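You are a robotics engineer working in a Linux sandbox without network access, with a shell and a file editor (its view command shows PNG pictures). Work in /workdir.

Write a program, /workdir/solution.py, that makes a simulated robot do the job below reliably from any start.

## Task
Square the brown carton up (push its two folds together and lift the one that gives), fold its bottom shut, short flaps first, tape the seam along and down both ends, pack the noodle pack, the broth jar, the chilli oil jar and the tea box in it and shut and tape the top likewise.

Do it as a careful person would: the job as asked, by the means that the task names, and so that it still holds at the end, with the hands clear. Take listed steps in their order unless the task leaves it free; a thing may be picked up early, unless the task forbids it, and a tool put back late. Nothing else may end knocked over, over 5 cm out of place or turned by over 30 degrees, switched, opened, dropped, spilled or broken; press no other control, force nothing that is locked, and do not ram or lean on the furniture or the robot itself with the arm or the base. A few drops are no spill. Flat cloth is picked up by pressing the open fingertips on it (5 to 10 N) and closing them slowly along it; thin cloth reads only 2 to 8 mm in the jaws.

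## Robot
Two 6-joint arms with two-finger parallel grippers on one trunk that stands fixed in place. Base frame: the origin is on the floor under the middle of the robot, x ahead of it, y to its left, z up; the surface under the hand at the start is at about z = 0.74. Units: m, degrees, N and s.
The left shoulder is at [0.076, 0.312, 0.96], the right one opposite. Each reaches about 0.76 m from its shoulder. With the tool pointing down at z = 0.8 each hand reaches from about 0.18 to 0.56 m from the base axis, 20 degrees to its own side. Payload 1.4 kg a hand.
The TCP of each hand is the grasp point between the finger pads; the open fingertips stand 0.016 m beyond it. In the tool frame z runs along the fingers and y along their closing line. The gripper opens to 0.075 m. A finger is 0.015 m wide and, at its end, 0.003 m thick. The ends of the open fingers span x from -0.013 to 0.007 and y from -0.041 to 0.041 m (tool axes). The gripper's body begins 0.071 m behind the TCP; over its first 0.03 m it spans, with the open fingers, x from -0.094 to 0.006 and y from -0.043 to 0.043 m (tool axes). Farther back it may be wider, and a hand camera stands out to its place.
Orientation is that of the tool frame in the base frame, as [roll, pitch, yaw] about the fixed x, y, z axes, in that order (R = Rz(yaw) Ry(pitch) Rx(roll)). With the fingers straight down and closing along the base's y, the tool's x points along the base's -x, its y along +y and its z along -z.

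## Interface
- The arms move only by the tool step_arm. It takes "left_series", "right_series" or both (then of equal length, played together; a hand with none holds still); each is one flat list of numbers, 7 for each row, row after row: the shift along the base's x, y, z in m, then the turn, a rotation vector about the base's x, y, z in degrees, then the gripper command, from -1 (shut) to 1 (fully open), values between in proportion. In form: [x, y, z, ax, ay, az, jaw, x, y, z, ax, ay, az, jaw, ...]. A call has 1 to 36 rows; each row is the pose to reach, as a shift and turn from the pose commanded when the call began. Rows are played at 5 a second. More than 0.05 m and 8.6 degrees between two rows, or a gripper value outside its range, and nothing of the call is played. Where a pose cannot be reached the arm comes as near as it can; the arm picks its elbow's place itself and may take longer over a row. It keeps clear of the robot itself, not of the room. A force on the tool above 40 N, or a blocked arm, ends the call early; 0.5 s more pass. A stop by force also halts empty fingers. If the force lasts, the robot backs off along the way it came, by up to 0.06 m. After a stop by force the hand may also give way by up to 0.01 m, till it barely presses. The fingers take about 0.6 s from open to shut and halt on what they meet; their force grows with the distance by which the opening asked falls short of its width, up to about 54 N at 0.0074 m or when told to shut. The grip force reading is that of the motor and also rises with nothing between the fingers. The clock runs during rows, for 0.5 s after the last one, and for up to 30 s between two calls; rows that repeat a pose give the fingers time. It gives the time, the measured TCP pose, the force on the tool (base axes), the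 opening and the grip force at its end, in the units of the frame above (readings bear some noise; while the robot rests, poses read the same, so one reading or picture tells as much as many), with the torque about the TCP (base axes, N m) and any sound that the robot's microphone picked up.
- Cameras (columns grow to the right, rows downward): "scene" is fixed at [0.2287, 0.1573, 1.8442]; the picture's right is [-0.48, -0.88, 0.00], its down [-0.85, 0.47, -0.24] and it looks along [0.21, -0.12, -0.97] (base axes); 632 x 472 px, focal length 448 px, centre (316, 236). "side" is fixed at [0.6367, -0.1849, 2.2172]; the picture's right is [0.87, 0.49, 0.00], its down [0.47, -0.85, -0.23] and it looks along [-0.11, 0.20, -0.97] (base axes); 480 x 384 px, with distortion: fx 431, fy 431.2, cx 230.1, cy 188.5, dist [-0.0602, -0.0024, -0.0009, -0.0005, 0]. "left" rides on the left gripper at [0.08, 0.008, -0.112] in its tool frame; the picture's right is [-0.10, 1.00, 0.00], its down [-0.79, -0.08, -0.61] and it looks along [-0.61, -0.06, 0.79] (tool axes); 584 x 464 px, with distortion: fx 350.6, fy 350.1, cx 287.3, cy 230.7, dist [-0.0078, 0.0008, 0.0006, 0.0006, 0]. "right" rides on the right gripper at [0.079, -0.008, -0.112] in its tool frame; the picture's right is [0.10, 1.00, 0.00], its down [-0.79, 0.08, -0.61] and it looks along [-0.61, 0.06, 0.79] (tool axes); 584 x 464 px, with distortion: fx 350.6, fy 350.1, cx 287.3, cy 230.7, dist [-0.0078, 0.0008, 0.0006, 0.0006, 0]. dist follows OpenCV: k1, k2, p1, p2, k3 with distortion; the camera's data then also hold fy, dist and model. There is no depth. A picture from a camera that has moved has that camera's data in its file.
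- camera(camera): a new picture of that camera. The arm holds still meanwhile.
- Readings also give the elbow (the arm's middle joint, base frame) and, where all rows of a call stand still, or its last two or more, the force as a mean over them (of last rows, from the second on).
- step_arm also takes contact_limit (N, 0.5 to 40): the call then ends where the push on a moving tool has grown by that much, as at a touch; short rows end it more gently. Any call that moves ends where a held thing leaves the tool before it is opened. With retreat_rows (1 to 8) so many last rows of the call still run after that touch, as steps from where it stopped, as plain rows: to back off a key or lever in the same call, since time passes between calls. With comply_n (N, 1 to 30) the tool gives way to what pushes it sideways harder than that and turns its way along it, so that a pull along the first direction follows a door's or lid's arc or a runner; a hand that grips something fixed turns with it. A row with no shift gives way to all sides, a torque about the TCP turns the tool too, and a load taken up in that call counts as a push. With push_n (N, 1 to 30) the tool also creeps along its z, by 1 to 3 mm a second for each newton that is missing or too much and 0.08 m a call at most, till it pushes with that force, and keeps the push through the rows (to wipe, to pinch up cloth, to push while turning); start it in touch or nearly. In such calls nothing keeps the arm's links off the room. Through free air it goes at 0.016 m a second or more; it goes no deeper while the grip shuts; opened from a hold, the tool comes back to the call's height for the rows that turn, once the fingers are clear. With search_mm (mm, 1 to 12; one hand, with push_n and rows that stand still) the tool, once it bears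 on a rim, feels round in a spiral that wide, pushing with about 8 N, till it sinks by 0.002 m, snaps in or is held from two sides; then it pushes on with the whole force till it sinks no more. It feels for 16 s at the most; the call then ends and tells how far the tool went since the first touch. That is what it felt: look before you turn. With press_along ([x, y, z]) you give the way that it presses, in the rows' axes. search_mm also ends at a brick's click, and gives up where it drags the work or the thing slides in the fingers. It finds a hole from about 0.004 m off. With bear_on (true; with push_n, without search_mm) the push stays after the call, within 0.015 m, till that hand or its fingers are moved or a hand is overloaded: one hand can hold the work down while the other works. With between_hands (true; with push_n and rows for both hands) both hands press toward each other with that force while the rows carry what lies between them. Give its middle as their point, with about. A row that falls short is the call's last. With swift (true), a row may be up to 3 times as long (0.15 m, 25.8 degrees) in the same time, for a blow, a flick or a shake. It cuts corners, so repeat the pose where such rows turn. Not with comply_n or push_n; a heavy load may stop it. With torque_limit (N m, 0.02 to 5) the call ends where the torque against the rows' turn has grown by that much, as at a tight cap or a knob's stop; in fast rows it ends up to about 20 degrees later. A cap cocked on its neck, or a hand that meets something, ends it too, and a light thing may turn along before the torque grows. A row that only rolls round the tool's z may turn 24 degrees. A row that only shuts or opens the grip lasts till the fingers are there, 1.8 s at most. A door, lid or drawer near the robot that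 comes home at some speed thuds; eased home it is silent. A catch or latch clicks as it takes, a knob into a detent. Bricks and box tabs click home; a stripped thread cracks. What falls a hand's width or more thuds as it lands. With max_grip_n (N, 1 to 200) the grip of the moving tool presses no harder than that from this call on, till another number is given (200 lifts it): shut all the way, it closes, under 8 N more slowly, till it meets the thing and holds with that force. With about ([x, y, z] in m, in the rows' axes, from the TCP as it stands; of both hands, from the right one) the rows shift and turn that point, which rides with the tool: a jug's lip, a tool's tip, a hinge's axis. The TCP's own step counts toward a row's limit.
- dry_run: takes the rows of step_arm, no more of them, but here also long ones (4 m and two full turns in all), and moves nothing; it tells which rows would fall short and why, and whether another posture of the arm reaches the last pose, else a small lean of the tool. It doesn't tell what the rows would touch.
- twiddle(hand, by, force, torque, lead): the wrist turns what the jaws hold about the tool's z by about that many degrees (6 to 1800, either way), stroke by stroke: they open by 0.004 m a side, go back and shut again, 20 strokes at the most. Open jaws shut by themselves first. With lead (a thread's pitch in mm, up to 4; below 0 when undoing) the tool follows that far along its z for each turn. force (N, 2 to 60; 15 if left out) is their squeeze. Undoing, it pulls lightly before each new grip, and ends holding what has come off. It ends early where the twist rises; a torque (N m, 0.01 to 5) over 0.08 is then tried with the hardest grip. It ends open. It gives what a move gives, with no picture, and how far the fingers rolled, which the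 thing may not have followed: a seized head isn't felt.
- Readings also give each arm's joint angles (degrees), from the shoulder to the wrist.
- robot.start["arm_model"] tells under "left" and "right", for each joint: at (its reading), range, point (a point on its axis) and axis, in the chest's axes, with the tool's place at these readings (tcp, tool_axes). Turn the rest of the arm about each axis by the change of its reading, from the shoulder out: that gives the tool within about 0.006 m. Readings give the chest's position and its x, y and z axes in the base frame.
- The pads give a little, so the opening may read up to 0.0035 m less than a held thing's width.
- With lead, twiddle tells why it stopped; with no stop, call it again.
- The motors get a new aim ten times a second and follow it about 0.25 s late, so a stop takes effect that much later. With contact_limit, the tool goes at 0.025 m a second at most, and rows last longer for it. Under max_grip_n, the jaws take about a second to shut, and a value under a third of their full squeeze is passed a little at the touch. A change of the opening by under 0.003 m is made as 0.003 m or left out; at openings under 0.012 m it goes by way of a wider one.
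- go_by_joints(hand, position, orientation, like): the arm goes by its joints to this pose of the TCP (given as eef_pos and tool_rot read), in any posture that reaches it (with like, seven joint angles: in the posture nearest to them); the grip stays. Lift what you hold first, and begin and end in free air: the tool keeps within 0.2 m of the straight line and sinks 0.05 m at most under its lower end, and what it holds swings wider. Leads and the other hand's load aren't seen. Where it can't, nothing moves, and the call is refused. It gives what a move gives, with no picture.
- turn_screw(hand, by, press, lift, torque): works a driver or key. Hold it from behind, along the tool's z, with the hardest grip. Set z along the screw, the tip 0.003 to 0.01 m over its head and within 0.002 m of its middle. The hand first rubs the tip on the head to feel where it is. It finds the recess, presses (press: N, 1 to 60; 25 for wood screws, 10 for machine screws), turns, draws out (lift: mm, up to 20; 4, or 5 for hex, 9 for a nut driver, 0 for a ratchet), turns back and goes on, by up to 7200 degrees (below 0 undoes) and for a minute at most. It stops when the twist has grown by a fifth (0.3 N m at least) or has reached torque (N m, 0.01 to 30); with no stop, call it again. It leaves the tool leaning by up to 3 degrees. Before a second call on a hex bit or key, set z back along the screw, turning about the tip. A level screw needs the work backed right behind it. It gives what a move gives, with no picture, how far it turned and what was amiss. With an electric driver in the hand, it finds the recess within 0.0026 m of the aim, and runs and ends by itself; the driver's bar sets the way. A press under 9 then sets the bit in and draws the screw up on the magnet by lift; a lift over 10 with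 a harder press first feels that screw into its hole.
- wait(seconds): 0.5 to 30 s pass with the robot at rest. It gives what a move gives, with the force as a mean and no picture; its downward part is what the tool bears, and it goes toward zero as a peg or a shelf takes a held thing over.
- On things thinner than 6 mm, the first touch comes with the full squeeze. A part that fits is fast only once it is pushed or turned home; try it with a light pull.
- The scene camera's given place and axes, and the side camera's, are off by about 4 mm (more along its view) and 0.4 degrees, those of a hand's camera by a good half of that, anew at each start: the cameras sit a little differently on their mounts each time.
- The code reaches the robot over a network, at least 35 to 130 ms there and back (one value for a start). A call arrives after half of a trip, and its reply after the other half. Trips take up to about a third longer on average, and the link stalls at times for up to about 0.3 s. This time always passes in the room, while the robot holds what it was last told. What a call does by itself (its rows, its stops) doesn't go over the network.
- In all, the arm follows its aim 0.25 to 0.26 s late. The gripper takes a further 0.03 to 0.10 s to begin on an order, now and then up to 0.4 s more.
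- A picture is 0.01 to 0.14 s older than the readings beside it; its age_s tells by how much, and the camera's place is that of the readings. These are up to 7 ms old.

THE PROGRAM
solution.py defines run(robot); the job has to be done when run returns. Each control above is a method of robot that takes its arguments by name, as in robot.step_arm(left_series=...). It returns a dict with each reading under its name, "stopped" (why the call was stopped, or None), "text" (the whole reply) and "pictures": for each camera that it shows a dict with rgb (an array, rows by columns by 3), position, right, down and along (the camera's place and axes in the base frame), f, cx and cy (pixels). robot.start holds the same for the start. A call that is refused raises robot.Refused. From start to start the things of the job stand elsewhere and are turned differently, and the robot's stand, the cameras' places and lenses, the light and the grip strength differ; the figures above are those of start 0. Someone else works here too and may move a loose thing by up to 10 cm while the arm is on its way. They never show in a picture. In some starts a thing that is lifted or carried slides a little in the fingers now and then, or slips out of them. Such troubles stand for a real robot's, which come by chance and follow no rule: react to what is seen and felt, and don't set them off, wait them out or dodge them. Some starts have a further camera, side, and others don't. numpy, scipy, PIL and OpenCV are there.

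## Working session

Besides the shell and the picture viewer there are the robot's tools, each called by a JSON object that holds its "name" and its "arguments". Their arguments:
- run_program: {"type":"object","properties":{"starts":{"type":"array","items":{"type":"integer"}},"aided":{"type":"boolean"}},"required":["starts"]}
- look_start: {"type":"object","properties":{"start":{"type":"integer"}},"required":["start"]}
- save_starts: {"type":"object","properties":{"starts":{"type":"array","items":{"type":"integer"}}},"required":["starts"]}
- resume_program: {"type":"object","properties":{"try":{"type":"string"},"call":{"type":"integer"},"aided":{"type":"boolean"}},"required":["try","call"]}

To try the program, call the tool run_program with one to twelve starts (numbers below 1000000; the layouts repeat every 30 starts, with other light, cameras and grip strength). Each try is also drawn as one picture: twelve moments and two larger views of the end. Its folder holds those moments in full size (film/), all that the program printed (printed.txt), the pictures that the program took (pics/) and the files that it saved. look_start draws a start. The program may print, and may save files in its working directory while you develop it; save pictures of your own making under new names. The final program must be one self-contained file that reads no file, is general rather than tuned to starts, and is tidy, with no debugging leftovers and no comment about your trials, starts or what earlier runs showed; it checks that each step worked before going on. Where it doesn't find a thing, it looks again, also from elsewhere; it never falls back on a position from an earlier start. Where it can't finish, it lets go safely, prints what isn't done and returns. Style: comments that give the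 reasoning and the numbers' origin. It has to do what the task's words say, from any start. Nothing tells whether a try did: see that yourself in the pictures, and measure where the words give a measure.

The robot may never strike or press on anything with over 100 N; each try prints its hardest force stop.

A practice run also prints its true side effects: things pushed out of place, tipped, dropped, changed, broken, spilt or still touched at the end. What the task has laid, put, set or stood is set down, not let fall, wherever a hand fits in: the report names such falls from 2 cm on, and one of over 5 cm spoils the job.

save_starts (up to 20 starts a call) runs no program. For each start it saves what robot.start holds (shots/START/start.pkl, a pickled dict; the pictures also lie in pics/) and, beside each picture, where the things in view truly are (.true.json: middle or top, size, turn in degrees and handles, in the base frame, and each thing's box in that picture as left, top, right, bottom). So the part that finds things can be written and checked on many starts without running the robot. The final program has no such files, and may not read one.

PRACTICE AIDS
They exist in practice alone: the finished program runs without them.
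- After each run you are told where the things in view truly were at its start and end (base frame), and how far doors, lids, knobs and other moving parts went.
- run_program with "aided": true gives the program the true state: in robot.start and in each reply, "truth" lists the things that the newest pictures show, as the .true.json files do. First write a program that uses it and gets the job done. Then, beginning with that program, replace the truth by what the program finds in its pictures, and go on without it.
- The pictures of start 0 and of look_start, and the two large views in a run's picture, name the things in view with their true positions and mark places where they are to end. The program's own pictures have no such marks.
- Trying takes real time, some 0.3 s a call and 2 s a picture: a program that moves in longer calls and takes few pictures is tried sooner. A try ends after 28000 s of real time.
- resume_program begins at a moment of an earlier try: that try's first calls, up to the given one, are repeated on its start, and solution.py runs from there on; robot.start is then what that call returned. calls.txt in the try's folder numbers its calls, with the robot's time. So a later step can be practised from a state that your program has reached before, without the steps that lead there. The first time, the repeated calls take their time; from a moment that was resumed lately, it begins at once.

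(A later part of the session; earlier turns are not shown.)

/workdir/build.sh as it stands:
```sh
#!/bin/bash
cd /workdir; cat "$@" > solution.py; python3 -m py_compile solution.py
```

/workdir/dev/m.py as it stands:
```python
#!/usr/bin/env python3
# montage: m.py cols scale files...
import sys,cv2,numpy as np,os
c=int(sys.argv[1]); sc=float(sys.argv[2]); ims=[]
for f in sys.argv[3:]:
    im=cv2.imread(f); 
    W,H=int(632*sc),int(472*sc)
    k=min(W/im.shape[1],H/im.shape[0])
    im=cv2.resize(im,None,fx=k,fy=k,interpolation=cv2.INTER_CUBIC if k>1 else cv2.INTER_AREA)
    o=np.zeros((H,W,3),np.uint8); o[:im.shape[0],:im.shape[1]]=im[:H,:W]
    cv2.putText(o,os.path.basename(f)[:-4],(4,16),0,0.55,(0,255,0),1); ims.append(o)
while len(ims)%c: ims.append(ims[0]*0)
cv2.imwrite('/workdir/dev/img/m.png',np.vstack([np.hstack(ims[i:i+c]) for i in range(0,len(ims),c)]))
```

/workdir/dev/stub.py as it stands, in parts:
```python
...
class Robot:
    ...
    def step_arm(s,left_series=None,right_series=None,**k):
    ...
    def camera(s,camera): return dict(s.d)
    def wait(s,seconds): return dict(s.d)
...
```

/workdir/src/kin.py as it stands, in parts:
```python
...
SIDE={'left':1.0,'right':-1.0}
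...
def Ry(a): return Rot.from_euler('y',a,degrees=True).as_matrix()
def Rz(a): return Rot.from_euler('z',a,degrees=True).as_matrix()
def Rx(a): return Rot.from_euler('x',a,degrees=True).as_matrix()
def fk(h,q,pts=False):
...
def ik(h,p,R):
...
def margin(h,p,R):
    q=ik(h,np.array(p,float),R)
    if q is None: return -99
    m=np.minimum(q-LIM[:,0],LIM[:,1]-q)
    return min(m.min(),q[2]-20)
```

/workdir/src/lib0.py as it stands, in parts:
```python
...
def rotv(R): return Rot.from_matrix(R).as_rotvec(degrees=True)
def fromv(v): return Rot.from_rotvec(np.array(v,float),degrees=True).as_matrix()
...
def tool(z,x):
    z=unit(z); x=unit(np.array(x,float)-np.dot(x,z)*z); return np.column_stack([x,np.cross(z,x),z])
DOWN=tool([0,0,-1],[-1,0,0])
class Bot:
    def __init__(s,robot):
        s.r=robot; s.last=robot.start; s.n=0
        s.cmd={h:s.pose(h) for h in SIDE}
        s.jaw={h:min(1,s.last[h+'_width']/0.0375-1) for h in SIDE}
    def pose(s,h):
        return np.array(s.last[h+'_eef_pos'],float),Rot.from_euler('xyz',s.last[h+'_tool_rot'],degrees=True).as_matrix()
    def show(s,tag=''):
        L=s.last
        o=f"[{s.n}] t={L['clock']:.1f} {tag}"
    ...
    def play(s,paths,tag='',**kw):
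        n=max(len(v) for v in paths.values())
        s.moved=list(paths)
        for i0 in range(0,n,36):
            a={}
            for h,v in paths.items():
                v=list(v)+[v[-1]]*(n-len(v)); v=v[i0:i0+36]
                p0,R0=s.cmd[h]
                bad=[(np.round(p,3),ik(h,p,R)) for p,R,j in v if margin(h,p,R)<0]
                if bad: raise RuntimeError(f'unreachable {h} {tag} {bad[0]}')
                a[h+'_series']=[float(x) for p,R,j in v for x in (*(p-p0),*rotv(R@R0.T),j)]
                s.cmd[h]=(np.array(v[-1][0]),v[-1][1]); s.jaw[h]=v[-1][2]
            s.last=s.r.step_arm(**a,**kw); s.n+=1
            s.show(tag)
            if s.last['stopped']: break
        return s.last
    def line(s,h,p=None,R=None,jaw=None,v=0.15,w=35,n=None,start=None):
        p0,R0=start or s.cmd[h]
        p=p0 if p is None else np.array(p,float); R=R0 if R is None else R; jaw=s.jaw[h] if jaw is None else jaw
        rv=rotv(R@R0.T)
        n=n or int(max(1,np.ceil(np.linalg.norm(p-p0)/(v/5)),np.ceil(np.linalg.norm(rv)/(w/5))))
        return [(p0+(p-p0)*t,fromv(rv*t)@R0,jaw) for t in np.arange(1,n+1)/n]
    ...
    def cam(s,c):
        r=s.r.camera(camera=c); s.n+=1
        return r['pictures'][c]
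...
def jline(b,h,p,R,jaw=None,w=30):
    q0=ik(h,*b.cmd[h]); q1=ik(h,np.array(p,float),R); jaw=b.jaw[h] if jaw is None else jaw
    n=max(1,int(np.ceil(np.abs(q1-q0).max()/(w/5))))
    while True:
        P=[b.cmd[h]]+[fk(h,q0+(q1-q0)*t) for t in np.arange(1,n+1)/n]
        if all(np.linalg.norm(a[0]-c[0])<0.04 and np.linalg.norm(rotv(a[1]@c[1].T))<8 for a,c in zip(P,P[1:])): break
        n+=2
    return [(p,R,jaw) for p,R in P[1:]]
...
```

View /workdir/dev/img/m.png

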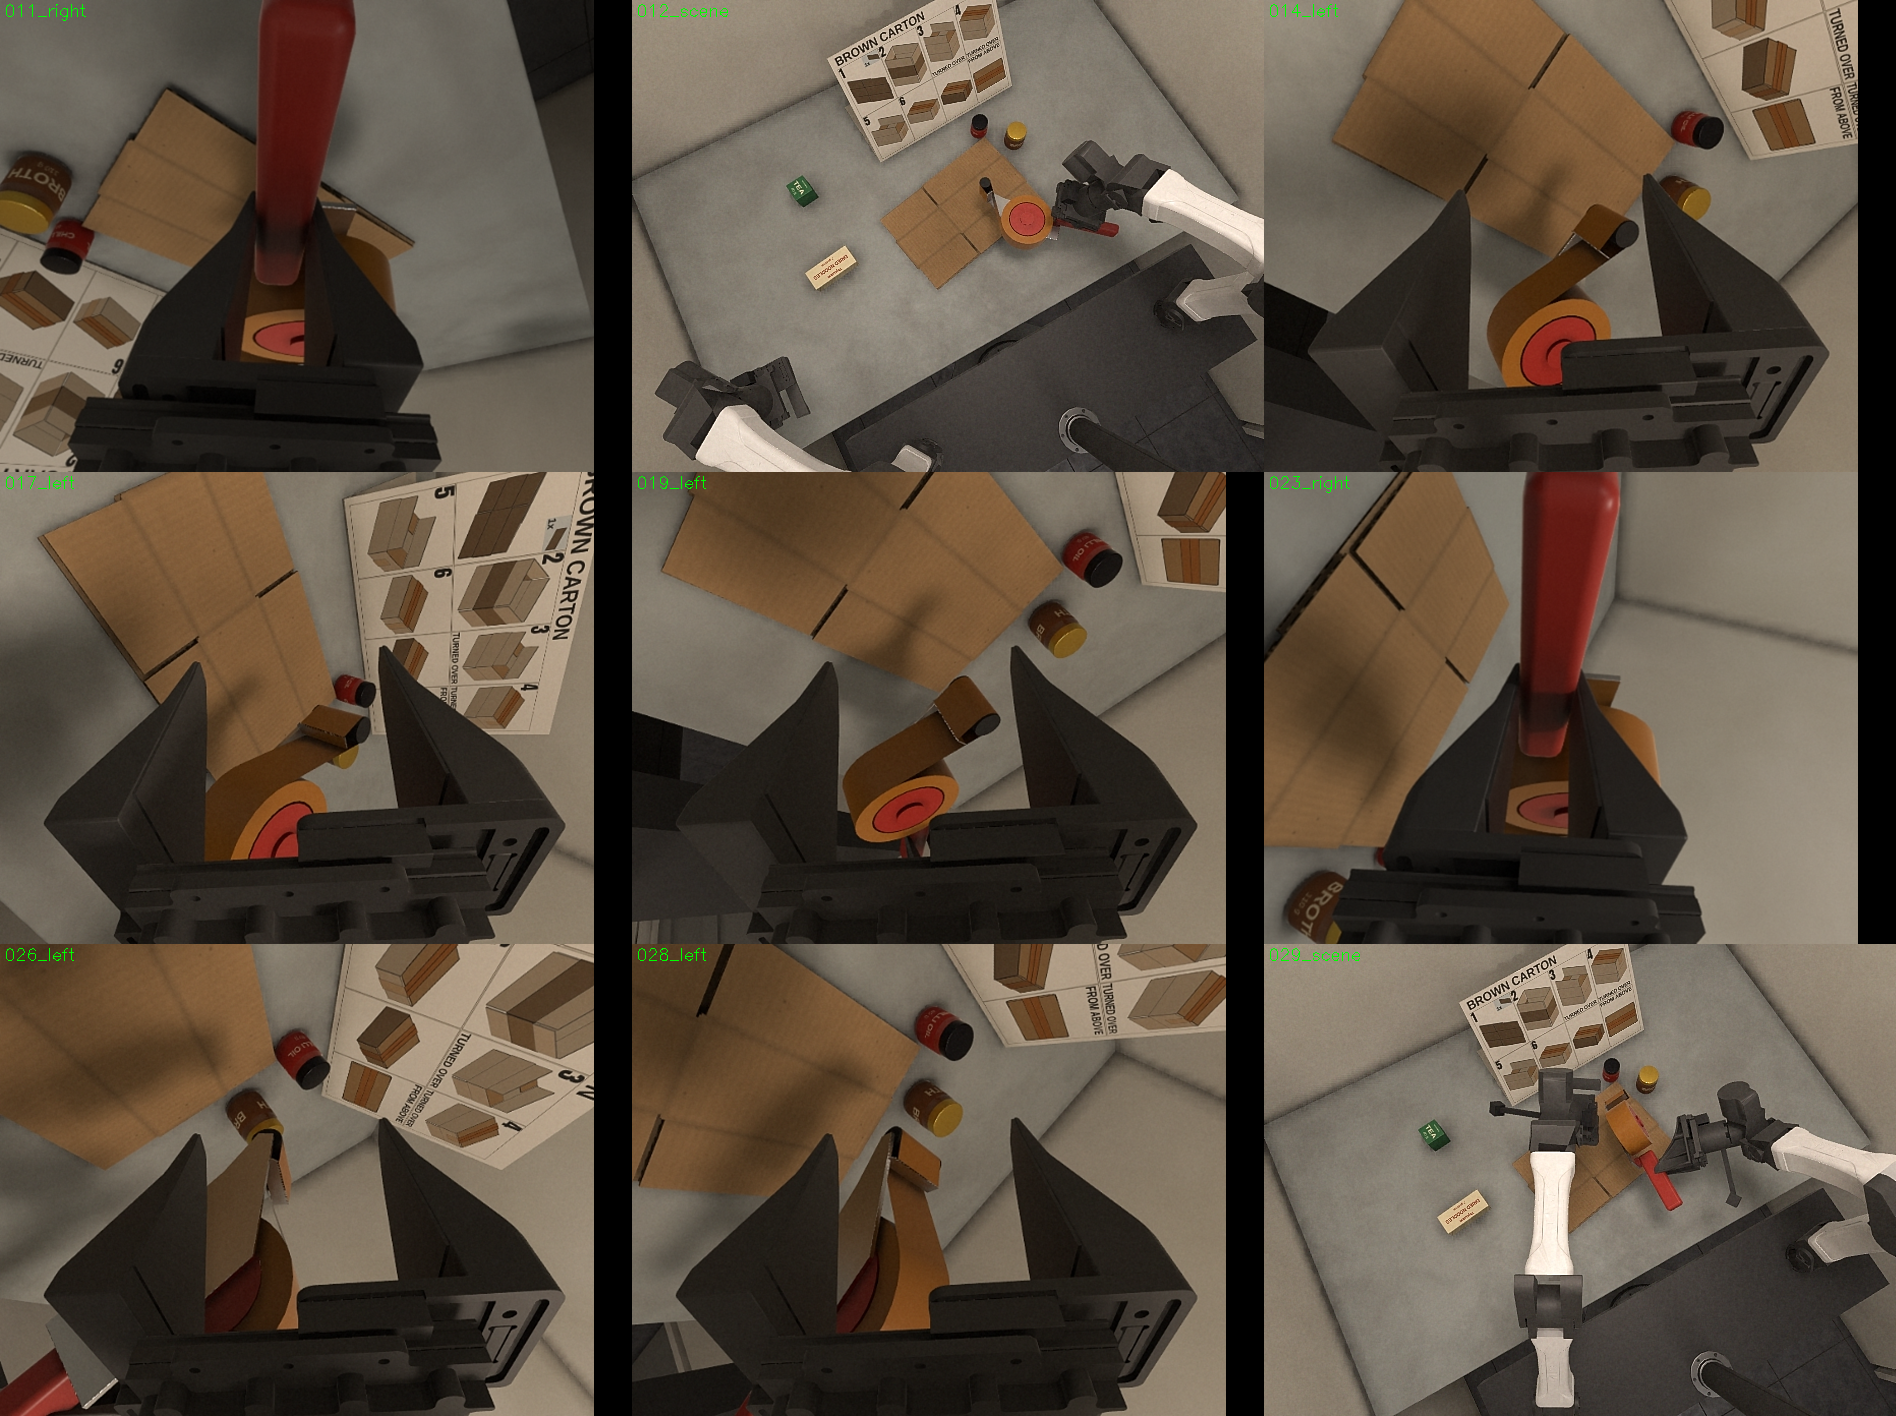

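```bash
cd /workdir; cat > dev/z.py <<'E'
#!/usr/bin/env python3
# z.py cols scale  file:x0,y0,x1,y1 ...
import sys,cv2,numpy as np,os
c=int(sys.argv[1]); sc=float(sys.argv[2]); ims=[]
for a in sys.argv[3:]:
    f,b=a.split(':'); x0,y0,x1,y1=map(int,b.split(','))
    im=cv2.imread(f)[y0:y1,x0:x1]; im=(255*(im/255.)**0.7).astype(np.uint8)
    im=cv2.resize(im,None,fx=sc,fy=sc,interpolation=cv2.INTER_CUBIC)
    cv2.putText(im,os.path.basename(f)[:-4],(4,16),0,0.55,(0,255,0),1); ims.append(im)
H=max(i.shape[0] for i in ims);W=max(i.shape[1] for i in ims)
ims=[np.pad(i,((0,H-i.shape[0]),(0,W-i.shape[1]),(0,0))) for i in ims]
while len(ims)%c: ims.append(ims[0]*0)
cv2.imwrite('/workdir/dev/img/m.png',np.vstack([np.hstack(ims[i:i+c]) for i in range(0,len(ims),c)]))
E
chmod +x dev/z.py; P=runs/005_start0/pics; dev/z.py 3 4.5 $P/014_left.png:270,190,390,310 $P/017_left.png:270,210,390,330 $P/019_left.png:260,190,380,310 $P/026_left.png:210,170,330,290 $P/028_left.png:210,170,330,290 $P/012_scene.png:330,160,450,280
```

```text
(no output)
```

View /workdir/dev/img/m.png

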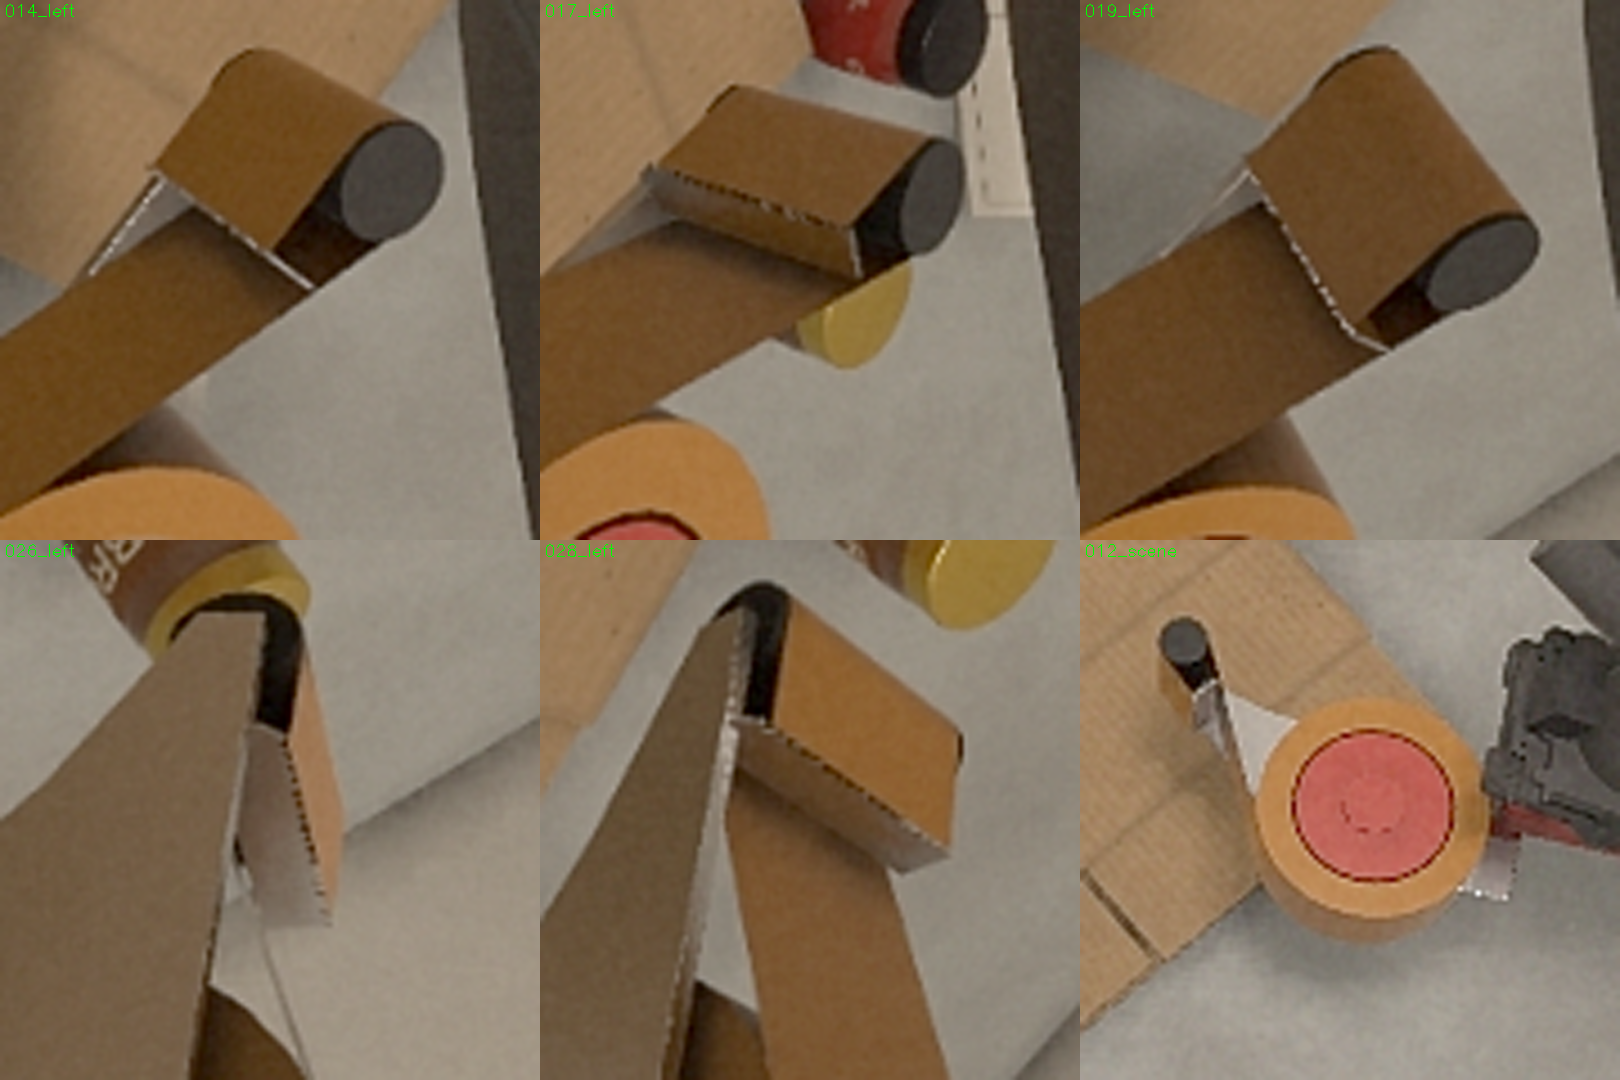

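```bash
cd /workdir; pip list 2>/dev/null | head -30; cat >> src/lib0.py <<'E'
def T(b,cam='scene'):
    r=b.r.camera(camera=cam); b.n+=1
    return {t['name'].replace('brown carton ',''):t for t in r.get('truth',[])}
def angles(t):
    return ' '.join(f"{''.join(w[0] for w in k.split())}={v['now']:.0f}" for k,v in sorted(t.items()) if 'now' in v)+' | '+' '.join(f"{k}:{v.get('centre',v.get('top'))},{v.get('yaw')},{v.get('tilt')}" for k,v in t.items() if k in('inside','brown carton'))
def tipgo(b,h,tip,R,**k):
    return b.line(h,np.array(tip)-R[:,2]*0.016,R,**k)
def both(b,l,r,tag='',hold=1,v=0.1,jaw=None,**kw):
    # l, r: (tip, R)
    a={h:x for h,x in(('left',l),('right',r)) if x is not None}
    n=max(len(tipgo(b,h,*x,v=v)) for h,x in a.items())
    P={h:tipgo(b,h,*x,n=n,jaw=jaw) for h,x in a.items()}
    return b.play({h:p+p[-1:]*hold for h,p in P.items()},tag,**kw)
E
cat > src/e3.py <<'E'
def run(robot):
    b=Bot(robot)
    c=np.array([0.494,0.032,0]); u=Rz(-79)@[1,0,0]; mid=c+0.07*u
    R=Ry(-20)@DOWN
    Z=lambda z:np.array([0,0,z])
    both(b,(mid-0.12*u+Z(0.8),R),(mid+0.12*u+Z(0.8),R),'over',jaw=-1,v=0.2)
    for z in (0.77,0.76,0.75,0.74,0.73,0.72):
        both(b,(mid-0.12*u+Z(z),R),(mid+0.12*u+Z(z),R),f'z{z}',hold=3)
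    mid=np.array([0.40,0,0]); u=np.array([0,-1,0])
    both(b,(mid-0.12*u+Z(z),R),(mid+0.12*u+Z(z),R),'drag',hold=3,v=0.05)
    both(b,(mid-0.12*u+Z(0.82),R),(mid+0.12*u+Z(0.82),R),'up',hold=3)
    print(angles(T(b)))
E
./build.sh src/kin.py src/lib0.py src/e3.py; python3 dev/stub.py 2>&1 | tail -2
```

```text
[9] t=0.0 up | l p[0.3945 0.12   0.835 ] e[0. 0. 0.] er[-0. -0. -0.] F[0.6, -0.2, -0.2] w0.0 g0.1 | r p[ 0.3945 -0.12    0.835 ] e[0. 0. 0.] er[ 0. -0. -0.] F[0.6, -0.5, 0.4] w0.0 g0.0
 | 
```

{"name": "run_program", "arguments": {"starts": [0], "aided": true}}

```text
start 0: the program ran to its end; ended at 19 s after 10 calls; force stops 0; side effects: none; picture: runs/006_start0/film.png
truly, at the start (base frame, m): brown carton middle [0.494, 0.032, 0.742], turned -79.0 degrees; noodle pack middle [0.526, 0.315, 0.761], turned 98.0 degrees; brown carton inside top [0.455, 0.024, 0.813], turned -79.0 degrees; broth jar middle [0.611, -0.252, 0.773], turned -84.0 degrees; chilli oil jar middle [0.682, -0.185, 0.769], turned -12.0 degrees; tea box middle [0.739, 0.296, 0.77], turned -172.0 degrees; red tape gun middle [0.588, -0.437, 0.769], turned -8.0 degrees; brown carton right bottom flap middle [0.453, -0.16, 0.744], turned to -0.0 degrees (shut 90.0, open 0.0); brown carton back bottom flap middle [0.441, -0.121, 0.751], turned to 0.0 degrees (shut 90.0, open 0.0)
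truly, at the end (base frame, m): brown carton middle [0.436, 0.06, 0.742], turned -88.0 degrees; noodle pack middle [0.526, 0.315, 0.761], turned 98.0 degrees; brown carton inside top [0.397, 0.059, 0.813], turned -88.0 degrees; broth jar middle [0.611, -0.252, 0.773], turned -84.0 degrees; chilli oil jar middle [0.682, -0.185, 0.769], turned -12.0 degrees; tea box middle [0.739, 0.296, 0.77], turned -172.0 degrees; brown carton left bottom flap middle [0.358, 0.098, 0.748], turned to 0.0 degrees (shut 90.0, open 0.0); brown carton left wall middle [0.435, 0.1, 0.748], turned to 2.0 degrees (shut 90.0, open 0.0); brown carton back bottom flap middle [0.36, -0.082, 0.751], turned to 0.0 degrees (shut 90.0, open 0.0); brown carton back wall middle [0.442, -0.079, 0.751], turned to 178.0 degrees (shut 90.0, open 0.0); brown carton front bottom flap middle [0.355, 0.057, 0.742], turned to 0.0 degrees (shut 90.0, open 0.0); brown carton left top flap middle [0.512, 0.103, 0.748], turned to 0.0 degrees (shut 90.0, open 0.0); brown carton back top flap middle [0.523, -0.076, 0.751], turned to 0.0 degrees (shut 90.0, open 0.0); brown carton front top flap middle [0.518, 0.063, 0.742], turned to 0.0 degrees (shut 90.0, open 0.0); red tape gun middle [0.588, -0.437, 0.769], turned -8.0 degrees; carton leaflet middle [0.837, -0.116, 0.873], turned -86.0 degrees
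truly, parts that move: brown carton right bottom flap turns from 90 (shut) to 0 (open) degrees: -0 at the start, -0 to -0 on the way, -0 at the end; brown carton back bottom flap turns from 90 (shut) to 0 (open) degrees: 0 at the start, 0 to 0 on the way, 0 at the end; brown carton left wall turns from 90 (shut) to 0 (open) degrees: 2 at the start, 2 to 2 on the way, 2 at the end; brown carton back wall turns from 90 (shut) to 0 (open) degrees: 178 at the start, 178 to 178 on the way, 178 at the end; brown carton left bottom flap turns from 90 (shut) to 0 (open) degrees: 0 at the start, 0 to 0 on the way, 0 at the end; brown carton left top flap turns from 90 (shut) to 0 (open) degrees: 0 at the start, 0 to 0 on the way, 0 at the end; brown carton front bottom flap turns from 90 (shut) to 0 (open) degrees: 0 at the start, 0 to 0 on the way, 0 at the end; brown carton back top flap turns from 90 (shut) to 0 (open) degrees: 0 at the start, 0 to 0 on the way, 0 at the end
[1] t=3.6 over | l p[0.4734 0.0851 0.8171] e[-5.6  4.   2.1] er[-0.3  0.4 -0.6] F[-6.3, 3.6, 0.5] w0.0 g41.2 | r p[ 0.5217 -0.1551  0.8181] e[-3.1 -0.6  3.1] er[0.2 0.5 0.8] F[-7.4, -1.2, 0.0] w0.0 g41.7
[2] t=5.2 z0.77 | l p[0.4819 0.08   0.7943] e[ 2.9 -1.1  9.3] er[-0.8 -0.8 -0.5] F[1.6, 0.4, 2.4] w0.0 g41.1 | r p[ 0.5292 -0.1521  0.7958] e[ 4.4  2.4 10.8] er[ 0.5 -0.5  0.5] F[-0.3, 0.3, 3.0] w0.0 g42.1
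[3] t=6.7 z0.76 | l p[0.4819 0.0796 0.7858] e[ 2.9 -1.5 10.8] er[-0.9 -0.8 -0.5] F[-0.2, 0.8, 2.9] w0.0 g41.0 | r p[ 0.5304 -0.1517  0.7872] e[ 5.6  2.8 12.2] er[ 0.6 -0.8  0.4] F[0.7, -0.1, 3.8] w0.0 g41.7
[4] t=8.1 z0.75 | l p[0.4824 0.0798 0.775 ] e[ 3.4 -1.3 10. ] er[-0.8 -0.7 -0.5] F[0.5, 0.3, 2.4] w0.0 g41.7 | r p[ 0.5292 -0.1521  0.7766] e[ 4.4  2.4 11.6] er[ 0.6 -0.7  0.4] F[-0.1, 0.2, 2.8] w0.0 g41.7
[5] t=9.5 z0.74 | l p[0.4828 0.0788 0.769 ] e[ 3.8 -2.3 14. ] er[-0.9 -0.8 -0.5] F[-0.6, 0.5, 5.1] w0.0 g41.7 | r p[ 0.5295 -0.1521  0.7702] e[ 4.7  2.4 15.2] er[ 0.7 -0.9  0.4] F[-0.4, -0.3, 4.1] w0.0 g41.4
[6] t=10.9 z0.73 | l p[0.483  0.0792 0.7682] e[ 4.  -1.9 23.2] er[-0.8 -0.8 -0.5] F[-2.1, 0.9, 8.6] w0.0 g41.2 | r p[ 0.5299 -0.1524  0.7693] e[ 5.1  2.1 24.3] er[ 0.6 -0.9  0.3] F[-1.5, -0.7, 8.9] w0.0 g41.4
[7] t=12.3 z0.72 | l p[0.483  0.0789 0.7673] e[ 4.  -2.2 32.3] er[-0.8 -0.8 -0.5] F[-6.4, 2.9, 12.5] w0.0 g42.0 | r p[ 0.5302 -0.1529  0.7687] e[ 5.4  1.6 33.7] er[ 0.6 -1.   0.3] F[-4.3, -1.5, 12.1] w0.0 g41.5
[8] t=16.4 drag | l p[0.4489 0.1013 0.7682] e[ 54.4 -18.7  33.2] er[ -4.5 -11.2   0.9] F[6.6, 0.0, 7.5] w0.0 g41.7 | r p[ 0.4538 -0.1203  0.7697] e[59.3 -0.3 34.7] er[  0.7 -12.2  -2.6] F[6.7, -2.2, 7.9] w0.0 g41.5
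[9] t=18.6 up | l p[0.3926 0.1254 0.8242] e[ -1.9   5.4 -10.8] er[1.  0.6 0.1] F[1.0, 0.9, -3.3] w0.0 g41.5 | r p[ 0.3923 -0.1252  0.8278] e[-2.2 -5.2 -7.2] er[-1.   0.8  0. ] F[0.1, -0.5, -2.5] w0.0 g42.3
bbf=0 btf=0 bw=178 fbf=0 ftf=0 lbf=0 ltf=0 lw=2 rbf=-0 | brown carton:[0.436, 0.06, 0.742],-88.0,0 inside:[0.397, 0.059, 0.813],-88.0,None
```

```bash
cd /workdir; ls . src dev runs
```

```text
.:
__pycache__
build.sh
dev
pics
runs
shots
solution.py
src
start0

dev:
img
kin.py
lay.py
m.py
mont.py
stub.py
sum.py
sum.txt
ws.py
z.py

runs:
003_start0
004_start0
005_start0
006_start0

src:
e1.py
e2.py
e3.py
kin.py
lib0.py
```

```bash
cd /workdir; cat > src/e4.py <<'E'
Z=lambda z:np.array([0,0,z])
def run(robot):
    b=Bot(robot); show=b.show; b.show=lambda t:None
    c=np.array([0.494,0.032,0]); u=Rz(-79)@[1,0,0]; mid=c+0.07*u
    R=Ry(-20)@DOWN
    both(b,(mid-0.12*u+Z(0.8),R),(mid+0.12*u+Z(0.8),R),'over',jaw=-1,v=0.2)
    z=0.72
    both(b,(mid-0.12*u+Z(z),R),(mid+0.12*u+Z(z),R),f'z{z}',hold=3)
    mid=np.array([0.37,0,0]); u=np.array([0,-1,0])
    both(b,(mid-0.12*u+Z(z),R),(mid+0.12*u+Z(z),R),'drag',hold=3,v=0.05)
    both(b,(mid-0.12*u+Z(0.84),R),(mid+0.12*u+Z(0.84),R),'up',hold=3)
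    t=T(b); print(angles(t)); b.show=show
    i=t['inside']; u=Rz(i['yaw'])@[1,0,0]; v=np.cross([0,0,1],u); c=np.array(i['top'])*[1,1,0]+0.039*v
    RL=tool(0.6*u+0.2*v-Z(0.77),-v); RR=tool(-0.6*u+0.2*v-Z(0.77),-v)
    f1=c-0.11*u; f2=c+0.25*u
    both(b,(f1-0.025*u+Z(0.8),RL),(f2+0.025*u+Z(0.8),RR),'out',v=0.2)
    both(b,(f1-0.025*u+Z(0.725),RL),(f2+0.025*u+Z(0.725),RR),'down')
    both(b,(f1+0.03*u+Z(0.73),RL),(f2-0.03*u+Z(0.735),RR),'push')
    b.cam('right'); b.cam('left')
    for a in (15,30,50,70,90):
        A=np.radians(a)
        both(b,(f1+0.03*u+Z(0.73),RL),(c+(0.11+0.14*np.cos(A)-0.03)*u+Z(0.742+0.13*np.sin(A)),RR),f'a{a}',v=0.06)
        print(angles(T(b)))
    b.cam('right'); b.cam('left')
    both(b,(f1-0.04*u+Z(0.77),RL),(c+0.2*u+Z(0.87),RR),'rel',v=0.05,hold=5)
    print(angles(T(b))); robot.wait(seconds=10); print(angles(T(b)))
E
./build.sh src/kin.py src/lib0.py src/e4.py
```

```text
(no output)
```

{"name": "run_program", "arguments": {"starts": [0], "aided": true}}

```text
start 0: the program ran to its end; ended at 42 s after 26 calls; force stops 1, the hardest at 40 N; side effects: none; picture: runs/007_start0/film.png
truly, at the start (base frame, m): brown carton middle [0.494, 0.032, 0.742], turned -79.0 degrees; noodle pack middle [0.526, 0.315, 0.761], turned 98.0 degrees; brown carton inside top [0.455, 0.024, 0.813], turned -79.0 degrees; broth jar middle [0.611, -0.252, 0.773], turned -84.0 degrees; chilli oil jar middle [0.682, -0.185, 0.769], turned -12.0 degrees; tea box middle [0.739, 0.296, 0.77], turned -172.0 degrees; red tape gun middle [0.588, -0.437, 0.769], turned -8.0 degrees; brown carton right bottom flap middle [0.453, -0.16, 0.744], turned to -0.0 degrees (shut 90.0, open 0.0); brown carton back bottom flap middle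 [0.441, -0.121, 0.751], turned to 0.0 degrees (shut 90.0, open 0.0)
truly, at the end (base frame, m): brown carton middle [0.414, 0.071, 0.742], turned -88.0 degrees; noodle pack middle [0.526, 0.315, 0.761], turned 98.0 degrees; brown carton inside top [0.375, 0.07, 0.813], turned -88.0 degrees; broth jar middle [0.611, -0.252, 0.773], turned -84.0 degrees; chilli oil jar middle [0.682, -0.185, 0.769], turned -12.0 degrees; tea box middle [0.739, 0.296, 0.77], turned -172.0 degrees; brown carton left wall middle [0.413, 0.111, 0.748], turned to 2.0 degrees (shut 90.0, open 0.0); brown carton right wall middle [0.422, -0.109, 0.744], turned to 2.0 degrees (shut 90.0, open 0.0); brown carton left bottom flap middle [0.335, 0.108, 0.748], turned to 0.0 degrees (shut 90.0, open 0.0); brown carton right bottom flap middle [0.344, -0.112, 0.744], turned to -0.0 degrees (shut 90.0, open 0.0); brown carton left top flap middle [0.49, 0.114, 0.748], turned to 0.0 degrees (shut 90.0, open 0.0); brown carton right top flap middle [0.499, -0.106, 0.744], turned to -0.0 degrees (shut 90.0, open 0.0); brown carton back wall middle [0.42, -0.069, 0.751], turned to 178.0 degrees (shut 90.0, open 0.0); brown carton back bottom flap middle [0.339, -0.072, 0.751], turned to 0.0 degrees (shut 90.0, open 0.0); brown carton back top flap middle [0.501, -0.065, 0.751], turned to 0.0 degrees (shut 90.0, open 0.0); brown carton front bottom flap middle [0.333, 0.068, 0.742], turned to 0.0 degrees (shut 90.0, open 0.0)
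truly, parts that move: brown carton right bottom flap turns from 90 (shut) to 0 (open) degrees: -0 at the start, -0 to -0 on the way, -0 at the end; brown carton back bottom flap turns from 90 (shut) to 0 (open) degrees: 0 at the start, 0 to 0 on the way, 0 at the end; brown carton left wall turns from 90 (shut) to 0 (open) degrees: 2 at the start, 2 to 2 on the way, 2 at the end; brown carton back wall turns from 90 (shut) to 0 (open) degrees: 178 at the start, 178 to 178 on the way, 178 at the end; brown carton left bottom flap turns from 90 (shut) to 0 (open) degrees: 0 at the start, 0 to 0 on the way, 0 at the end; brown carton left top flap turns from 90 (shut) to 0 (open) degrees: 0 at the start, 0 to 0 on the way, 0 at the end; brown carton front bottom flap turns from 90 (shut) to 0 (open) degrees: 0 at the start, 0 to 0 on the way, 0 at the end; brown carton back top flap turns from 90 (shut) to 0 (open) degrees: 0 at the start, 0 to 0 on the way, 0 at the end
281 -0.2099  0.7541] e[  9.3 -40.7   6.7] er[ 0.8 -0.7 -2. ] F[-0.7, 0.3, 0.9] w0.0 g0.0 STOP stopped in row 4 (right hand): the force on the tool passed its limit at 40 N (the readings are from after the stop); the commanded pose is now the measured one
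[11] t=19.9 a15 | l p[0.4128 0.1956 0.7581] e[ 5.2 45.8 15.7] er[0.  1.  2.9] F[0.9, -0.2, 0.6] w0.0 g41.3 | r p[ 0.4217 -0.2088  0.7847] e[  3.1 -44.3  -3.3] er[ 0.5  0.7 -1.8] F[1.2, -0.9, -4.5] w0.0 g0.1
bbf=0 bw=178 fbf=0 ftf=0 lbf=0 ltf=0 lw=2 rbf=-0 rtf=-0 rw=2 | brown carton:[0.414, 0.071, 0.742],-88.0,0 inside:[0.375, 0.07, 0.813],-88.0,None
[13] t=21.4 a30 | l p[0.4127 0.1956 0.7581] e[ 5.1 45.8 15.7] er[0.  1.  2.9] F[1.5, -1.0, 0.1] w0.0 g42.4 | r p[ 0.4187 -0.1952  0.8155] e[  0.6 -44.7  -3.9] er[ 0.5  0.9 -1.5] F[-0.1, -0.4, -3.2] w0.0 g0.0
bbf=0 bw=178 fbf=0 ftf=0 lbf=0 ltf=0 lw=2 rbf=-0 rtf=-0 rw=2 | brown carton:[0.414, 0.071, 0.742],-88.0,0 inside:[0.375, 0.07, 0.813],-88.0,None
[15] t=23.1 a50 | l p[0.4126 0.1957 0.758 ] e[ 5.  45.9 15.6] er[-0.   1.1  2.9] F[0.9, -0.4, 0.6] w0.0 g41.8 | r p[ 0.4186 -0.1629  0.8489] e[  1.6 -43.6  -5. ] er[ 0.3  1.  -1.4] F[-0.6, 0.3, -3.6] w0.0 g0.1
bbf=0 bw=178 fbf=0 ftf=0 lbf=0 ltf=0 lw=2 rbf=-0 rtf=-0 rw=2 | brown carton:[0.414, 0.071, 0.742],-88.0,0 inside:[0.375, 0.07, 0.813],-88.0,None
[17] t=24.8 a70 | l p[0.4125 0.1958 0.758 ] e[ 4.9 46.  15.6] er[-0.   1.1  2.9] F[0.8, -0.2, 2.0] w0.0 g41.4 | r p[ 0.4188 -0.1214  0.8695] e[  3.2 -44.2  -7. ] er[ 0.1  1.1 -1.3] F[0.3, -0.9, -3.5] w0.0 g0.1
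bbf=0 bw=178 fbf=0 ftf=0 lbf=0 ltf=0 lw=2 rbf=-0 rtf=-0 rw=2 | brown carton:[0.414, 0.071, 0.742],-88.0,0 inside:[0.375, 0.07, 0.813],-88.0,None
[19] t=26.8 a90 | l p[0.4124 0.1958 0.758 ] e[ 4.8 46.  15.6] er[-0.   1.1  2.9] F[0.8, -0.8, 0.1] w0.0 g41.5 | r p[ 0.4133 -0.075   0.8785] e[ -0.6 -45.7  -5.9] er[-0.5  2.  -1.2] F[-0.9, -1.0, -2.0] w0.0 g0.1
bbf=0 btf=0 bw=178 fbf=0 ftf=0 lbf=0 ltf=0 lw=2 rbf=-0 rw=2 | brown carton:[0.414, 0.071, 0.742],-88.0,0 inside:[0.375, 0.07, 0.813],-88.0,None
[23] t=31.4 rel | l p[0.3972 0.2641 0.786 ] e[-8.  44.3  3.6] er[-0.   4.   2.7] F[0.3, -1.4, -3.6] w0.0 g42.1 | r p[ 0.422  -0.1925  0.8791] e[  3.9 -43.2  -3.3] er[-0.9  1.1 -2.1] F[-3.4, 1.5, -2.9] w0.0 g0.0
bbf=0 btf=0 bw=178 fbf=0 ftf=0 lbf=0 ltf=0 lw=2 | brown carton:[0.414, 0.071, 0.742],-88.0,0 inside:[0.375, 0.07, 0.813],-88.0,None
bbf=0 btf=0 bw=178 fbf=0 ftf=0 lbf=0 ltf=0 lw=2 | brown carton:[0.414, 0.071, 0.742],-88.0,0 inside:[0.375, 0.07, 0.813],-88.0,None
```

```bash
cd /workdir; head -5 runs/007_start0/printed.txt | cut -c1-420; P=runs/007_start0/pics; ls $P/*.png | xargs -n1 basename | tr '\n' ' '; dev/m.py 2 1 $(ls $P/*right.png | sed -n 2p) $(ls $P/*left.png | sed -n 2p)
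```

```text
bbf=0 btf=0 bw=178 fbf=0 ftf=0 lbf=0 ltf=0 lw=2 rbf=-0 | brown carton:[0.415, 0.061, 0.742],-88.0,0 inside:[0.375, 0.059, 0.813],-88.0,None
[6] t=15.0 out | l p[0.4032 0.2056 0.8128] e[-2.5  0.8  0.4] er[1.3 0.1 0.9] F[-4.7, -2.3, 1.7] w0.0 g41.7 | r p[ 0.4222 -0.2284  0.8139] e[ 1.5 -4.2  1.5] er[-1.2 -0.4 -1. ] F[-6.5, 1.6, 0.3] w0.0 g41.4
[7] t=16.7 down | l p[0.4049 0.2034 0.7558] e[-0.8 -1.4 18.4] er[-1.8  1.   0.7] F[-5.4, 3.3, 12.6] w0.0 g41.7 | r p[ 0.4221 -0.2265  0.7503] e[ 1.4 -2.3 12.9] er[ 0.2  0.6 -0.8] F[-1.6, -2.7, 8.4] w0.0 g41.6
[8] t=18.0 push | l p[0.412  0.1911 0.758 ] e[ 4.4 41.3 15.6] er[0.1 1.  2.3] F[0.9, -1.0, 1.2] w0.0 g42.0 | r p[ 0.4281 -0.2099  0.7541] e[  9.3 -40.7   6.7] er[ 0.8 -0.7 -2. ] F[-0.7, 0.3, 0.9] w0.0 g0.0 STOP stopped in row 4 (right hand): the force on the tool passed its limit at 40 N (the readings are from after the stop); the commanded pose is now the measured one
[11] t=19.9 a15 | l p[0.4128 0.1956 0.7581] e[ 5.2 45.8 15.7] er[0.  1.  2.9] F[0.9, -0.2, 0.6] w0.0 g41.3 | r p[ 0.4217 -0.2088  0.7847] e[  3.1 -44.3  -3.3] er[ 0.5  0.7 -1.8] F[1.2, -0.9, -4.5] w0.0 g0.1
000_left.png 000_right.png 000_scene.png 000_side.png 007_scene.png 011_right.png 013_left.png 015_scene.png 017_scene.png 019_scene.png 021_scene.png 023_scene.png 024_right.png 025_left.png 027_scene.png 030_scene.png 
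```

View /workdir/dev/img/m.png

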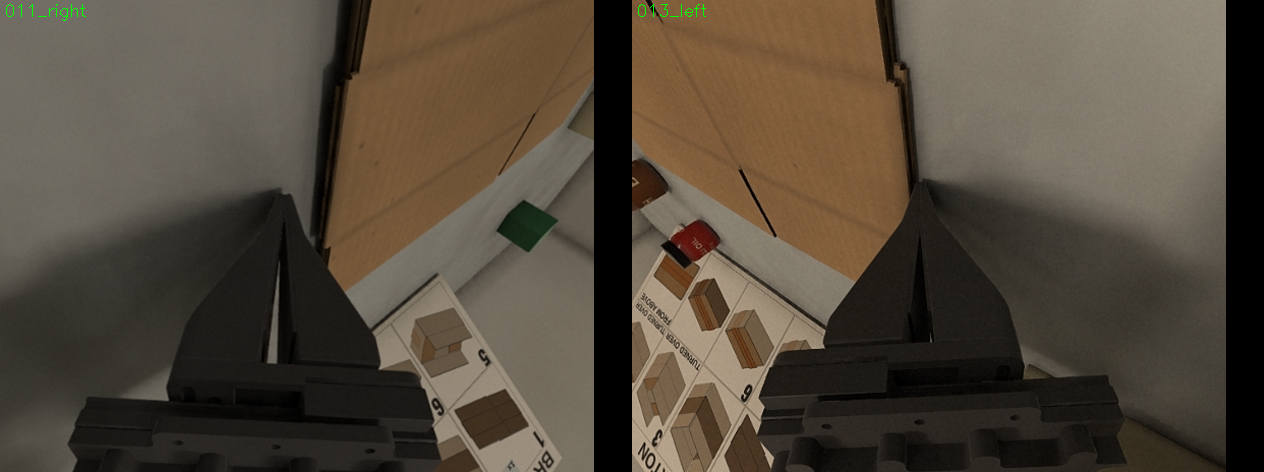

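```bash
cd /workdir; python3 - <<'E'
s=open('src/lib0.py').read()
s=s.replace("""            s.last=s.r.step_arm(**a,**kw); s.n+=1
""","""            s.last=s.r.step_arm(**a,**kw); s.n+=1
            if s.last['stopped'] and 'now the measured' in s.last['stopped']:
                for h in paths: s.cmd[h]=s.pose(h)
            LOG.append((tag,dict(s.cmd),{k:v for k,v in s.last.items() if k not in('pictures','text')})); pickle.dump(LOG,open('log.pkl','wb'))
""").replace("class Bot:","LOG=[]\nclass Bot:")
s+='''
def jac(h,q):
    p,R=fk(h,q); J=np.zeros((6,6))
    for i in range(6):
        d=np.array(q,float); d[i]+=0.01; p2,R2=fk(h,d)
        J[:3,i]=(p2-p)/np.radians(0.01); J[3:,i]=rotv(R2@R.T)/0.01
    return J
'''
open('src/lib0.py','w').write(s)
E
cat > src/e5.py <<'E'
Z=lambda z:np.array([0,0,z])
def run(robot):
    b=Bot(robot); b.show=lambda t:None
    rng=np.random.default_rng(0)
    for i in range(24):
        P={}
        for h,s in SIDE.items():
            while True:
                p=np.array([rng.uniform(.3,.5),s*rng.uniform(.17,.4),rng.uniform(.88,1.0)])
                R=Rz(rng.uniform(-40,40))@Ry(-rng.uniform(0,45))@Rx(rng.uniform(-30,30))@DOWN
                if i%2: p=b.cmd[h][0]+rng.normal(0,.01,3); R=fromv(rng.normal(0,2,3))@b.cmd[h][1]
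                if margin(h,p,R)>8: break
            a=jline(b,h,p,R,w=50); P[h]=a+a[-1:]*3
        b.play(P,'free')
    R=Ry(-20)@DOWN
    both(b,([0.33,0.3,0.78],R),([0.33,-0.3,0.78],R),'over',jaw=-1,v=0.2)
    for d in ([0,0,.75],[0,0,.73],[0,0,.71],[.01,0,.71],[.02,0,.71],[0,0,.71],[-.02,0,.71],[0,0,.71],[0,.02,.71],[0,-.02,.71],[0,0,.8]):
        both(b,(np.array([0.33,0.3,0])+d,R),(np.array([0.33,-0.3,0])+d,R),'press',hold=3)
E
./build.sh src/kin.py src/lib0.py src/e5.py; python3 dev/stub.py | tail -3
```

```text
(no output)
```

{"name": "run_program", "arguments": {"starts": [0], "aided": true}}

```text
start 0: the program ran to its end; ended at 72 s after 36 calls; force stops 8, the hardest at 56 N; side effects: none; picture: runs/008_start0/film.png
truly, at the start (base frame, m): brown carton middle [0.494, 0.032, 0.742], turned -79.0 degrees; noodle pack middle [0.526, 0.315, 0.761], turned 98.0 degrees; brown carton inside top [0.455, 0.024, 0.813], turned -79.0 degrees; broth jar middle [0.611, -0.252, 0.773], turned -84.0 degrees; chilli oil jar middle [0.682, -0.185, 0.769], turned -12.0 degrees; tea box middle [0.739, 0.296, 0.77], turned -172.0 degrees; red tape gun middle [0.588, -0.437, 0.769], turned -8.0 degrees; brown carton right bottom flap middle [0.453, -0.16, 0.744], turned to -0.0 degrees (shut 90.0, open 0.0); brown carton back bottom flap middle [0.441, -0.121, 0.751], turned to 0.0 degrees (shut 90.0, open 0.0)
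truly, at the end (base frame, m): brown carton middle [0.494, 0.032, 0.742], turned -79.0 degrees; noodle pack middle [0.526, 0.315, 0.761], turned 98.0 degrees; brown carton inside top [0.455, 0.024, 0.813], turned -79.0 degrees; broth jar middle [0.611, -0.252, 0.773], turned -84.0 degrees; chilli oil jar middle [0.682, -0.185, 0.769], turned -12.0 degrees; tea box middle [0.739, 0.296, 0.77], turned -172.0 degrees; brown carton right bottom flap middle [0.453, -0.16, 0.744], turned to -0.0 degrees (shut 90.0, open 0.0); brown carton back bottom flap middle [0.441, -0.121, 0.751], turned to 0.0 degrees (shut 90.0, open 0.0); brown carton left bottom flap middle [0.41, 0.056, 0.748], turned to 0.0 degrees (shut 90.0, open 0.0); brown carton right wall middle [0.529, -0.145, 0.744], turned to 2.0 degrees (shut 90.0, open 0.0); brown carton left wall middle [0.486, 0.071, 0.748], turned to 2.0 degrees (shut 90.0, open 0.0); brown carton back wall middle [0.521, -0.105, 0.751], turned to 178.0 degrees (shut 90.0, open 0.0); brown carton front bottom flap middle [0.414, 0.016, 0.742], turned to 0.0 degrees (shut 90.0, open 0.0); red tape gun middle [0.588, -0.437, 0.769], turned -8.0 degrees; brown carton left top flap middle [0.562, 0.086, 0.748], turned to 0.0 degrees (shut 90.0, open 0.0); brown carton back top flap middle [0.601, -0.09, 0.751], turned to 0.0 degrees (shut 90.0, open 0.0)
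truly, parts that move: brown carton right bottom flap turns from 90 (shut) to 0 (open) degrees: -0 at the start, -0 to -0 on the way, -0 at the end; brown carton back bottom flap turns from 90 (shut) to 0 (open) degrees: 0 at the start, 0 to 0 on the way, 0 at the end; brown carton left wall turns from 90 (shut) to 0 (open) degrees: 2 at the start, 2 to 2 on the way, 2 at the end; brown carton left bottom flap turns from 90 (shut) to 0 (open) degrees: 0 at the start, 0 to 0 on the way, 0 at the end; brown carton left top flap turns from 90 (shut) to 0 (open) degrees: 0 at the start, 0 to 0 on the way, 0 at the end; brown carton front bottom flap turns from 90 (shut) to 0 (open) degrees: 0 at the start, 0 to 0 on the way, 0 at the end; brown carton front top flap turns from 90 (shut) to 0 (open) degrees: 0 at the start, 0 to 0 on the way, 0 at the end; brown carton back wall turns from 90 (shut) to 0 (open) degrees: 178 at the start, 178 to 178 on the way, 178 at the end
```

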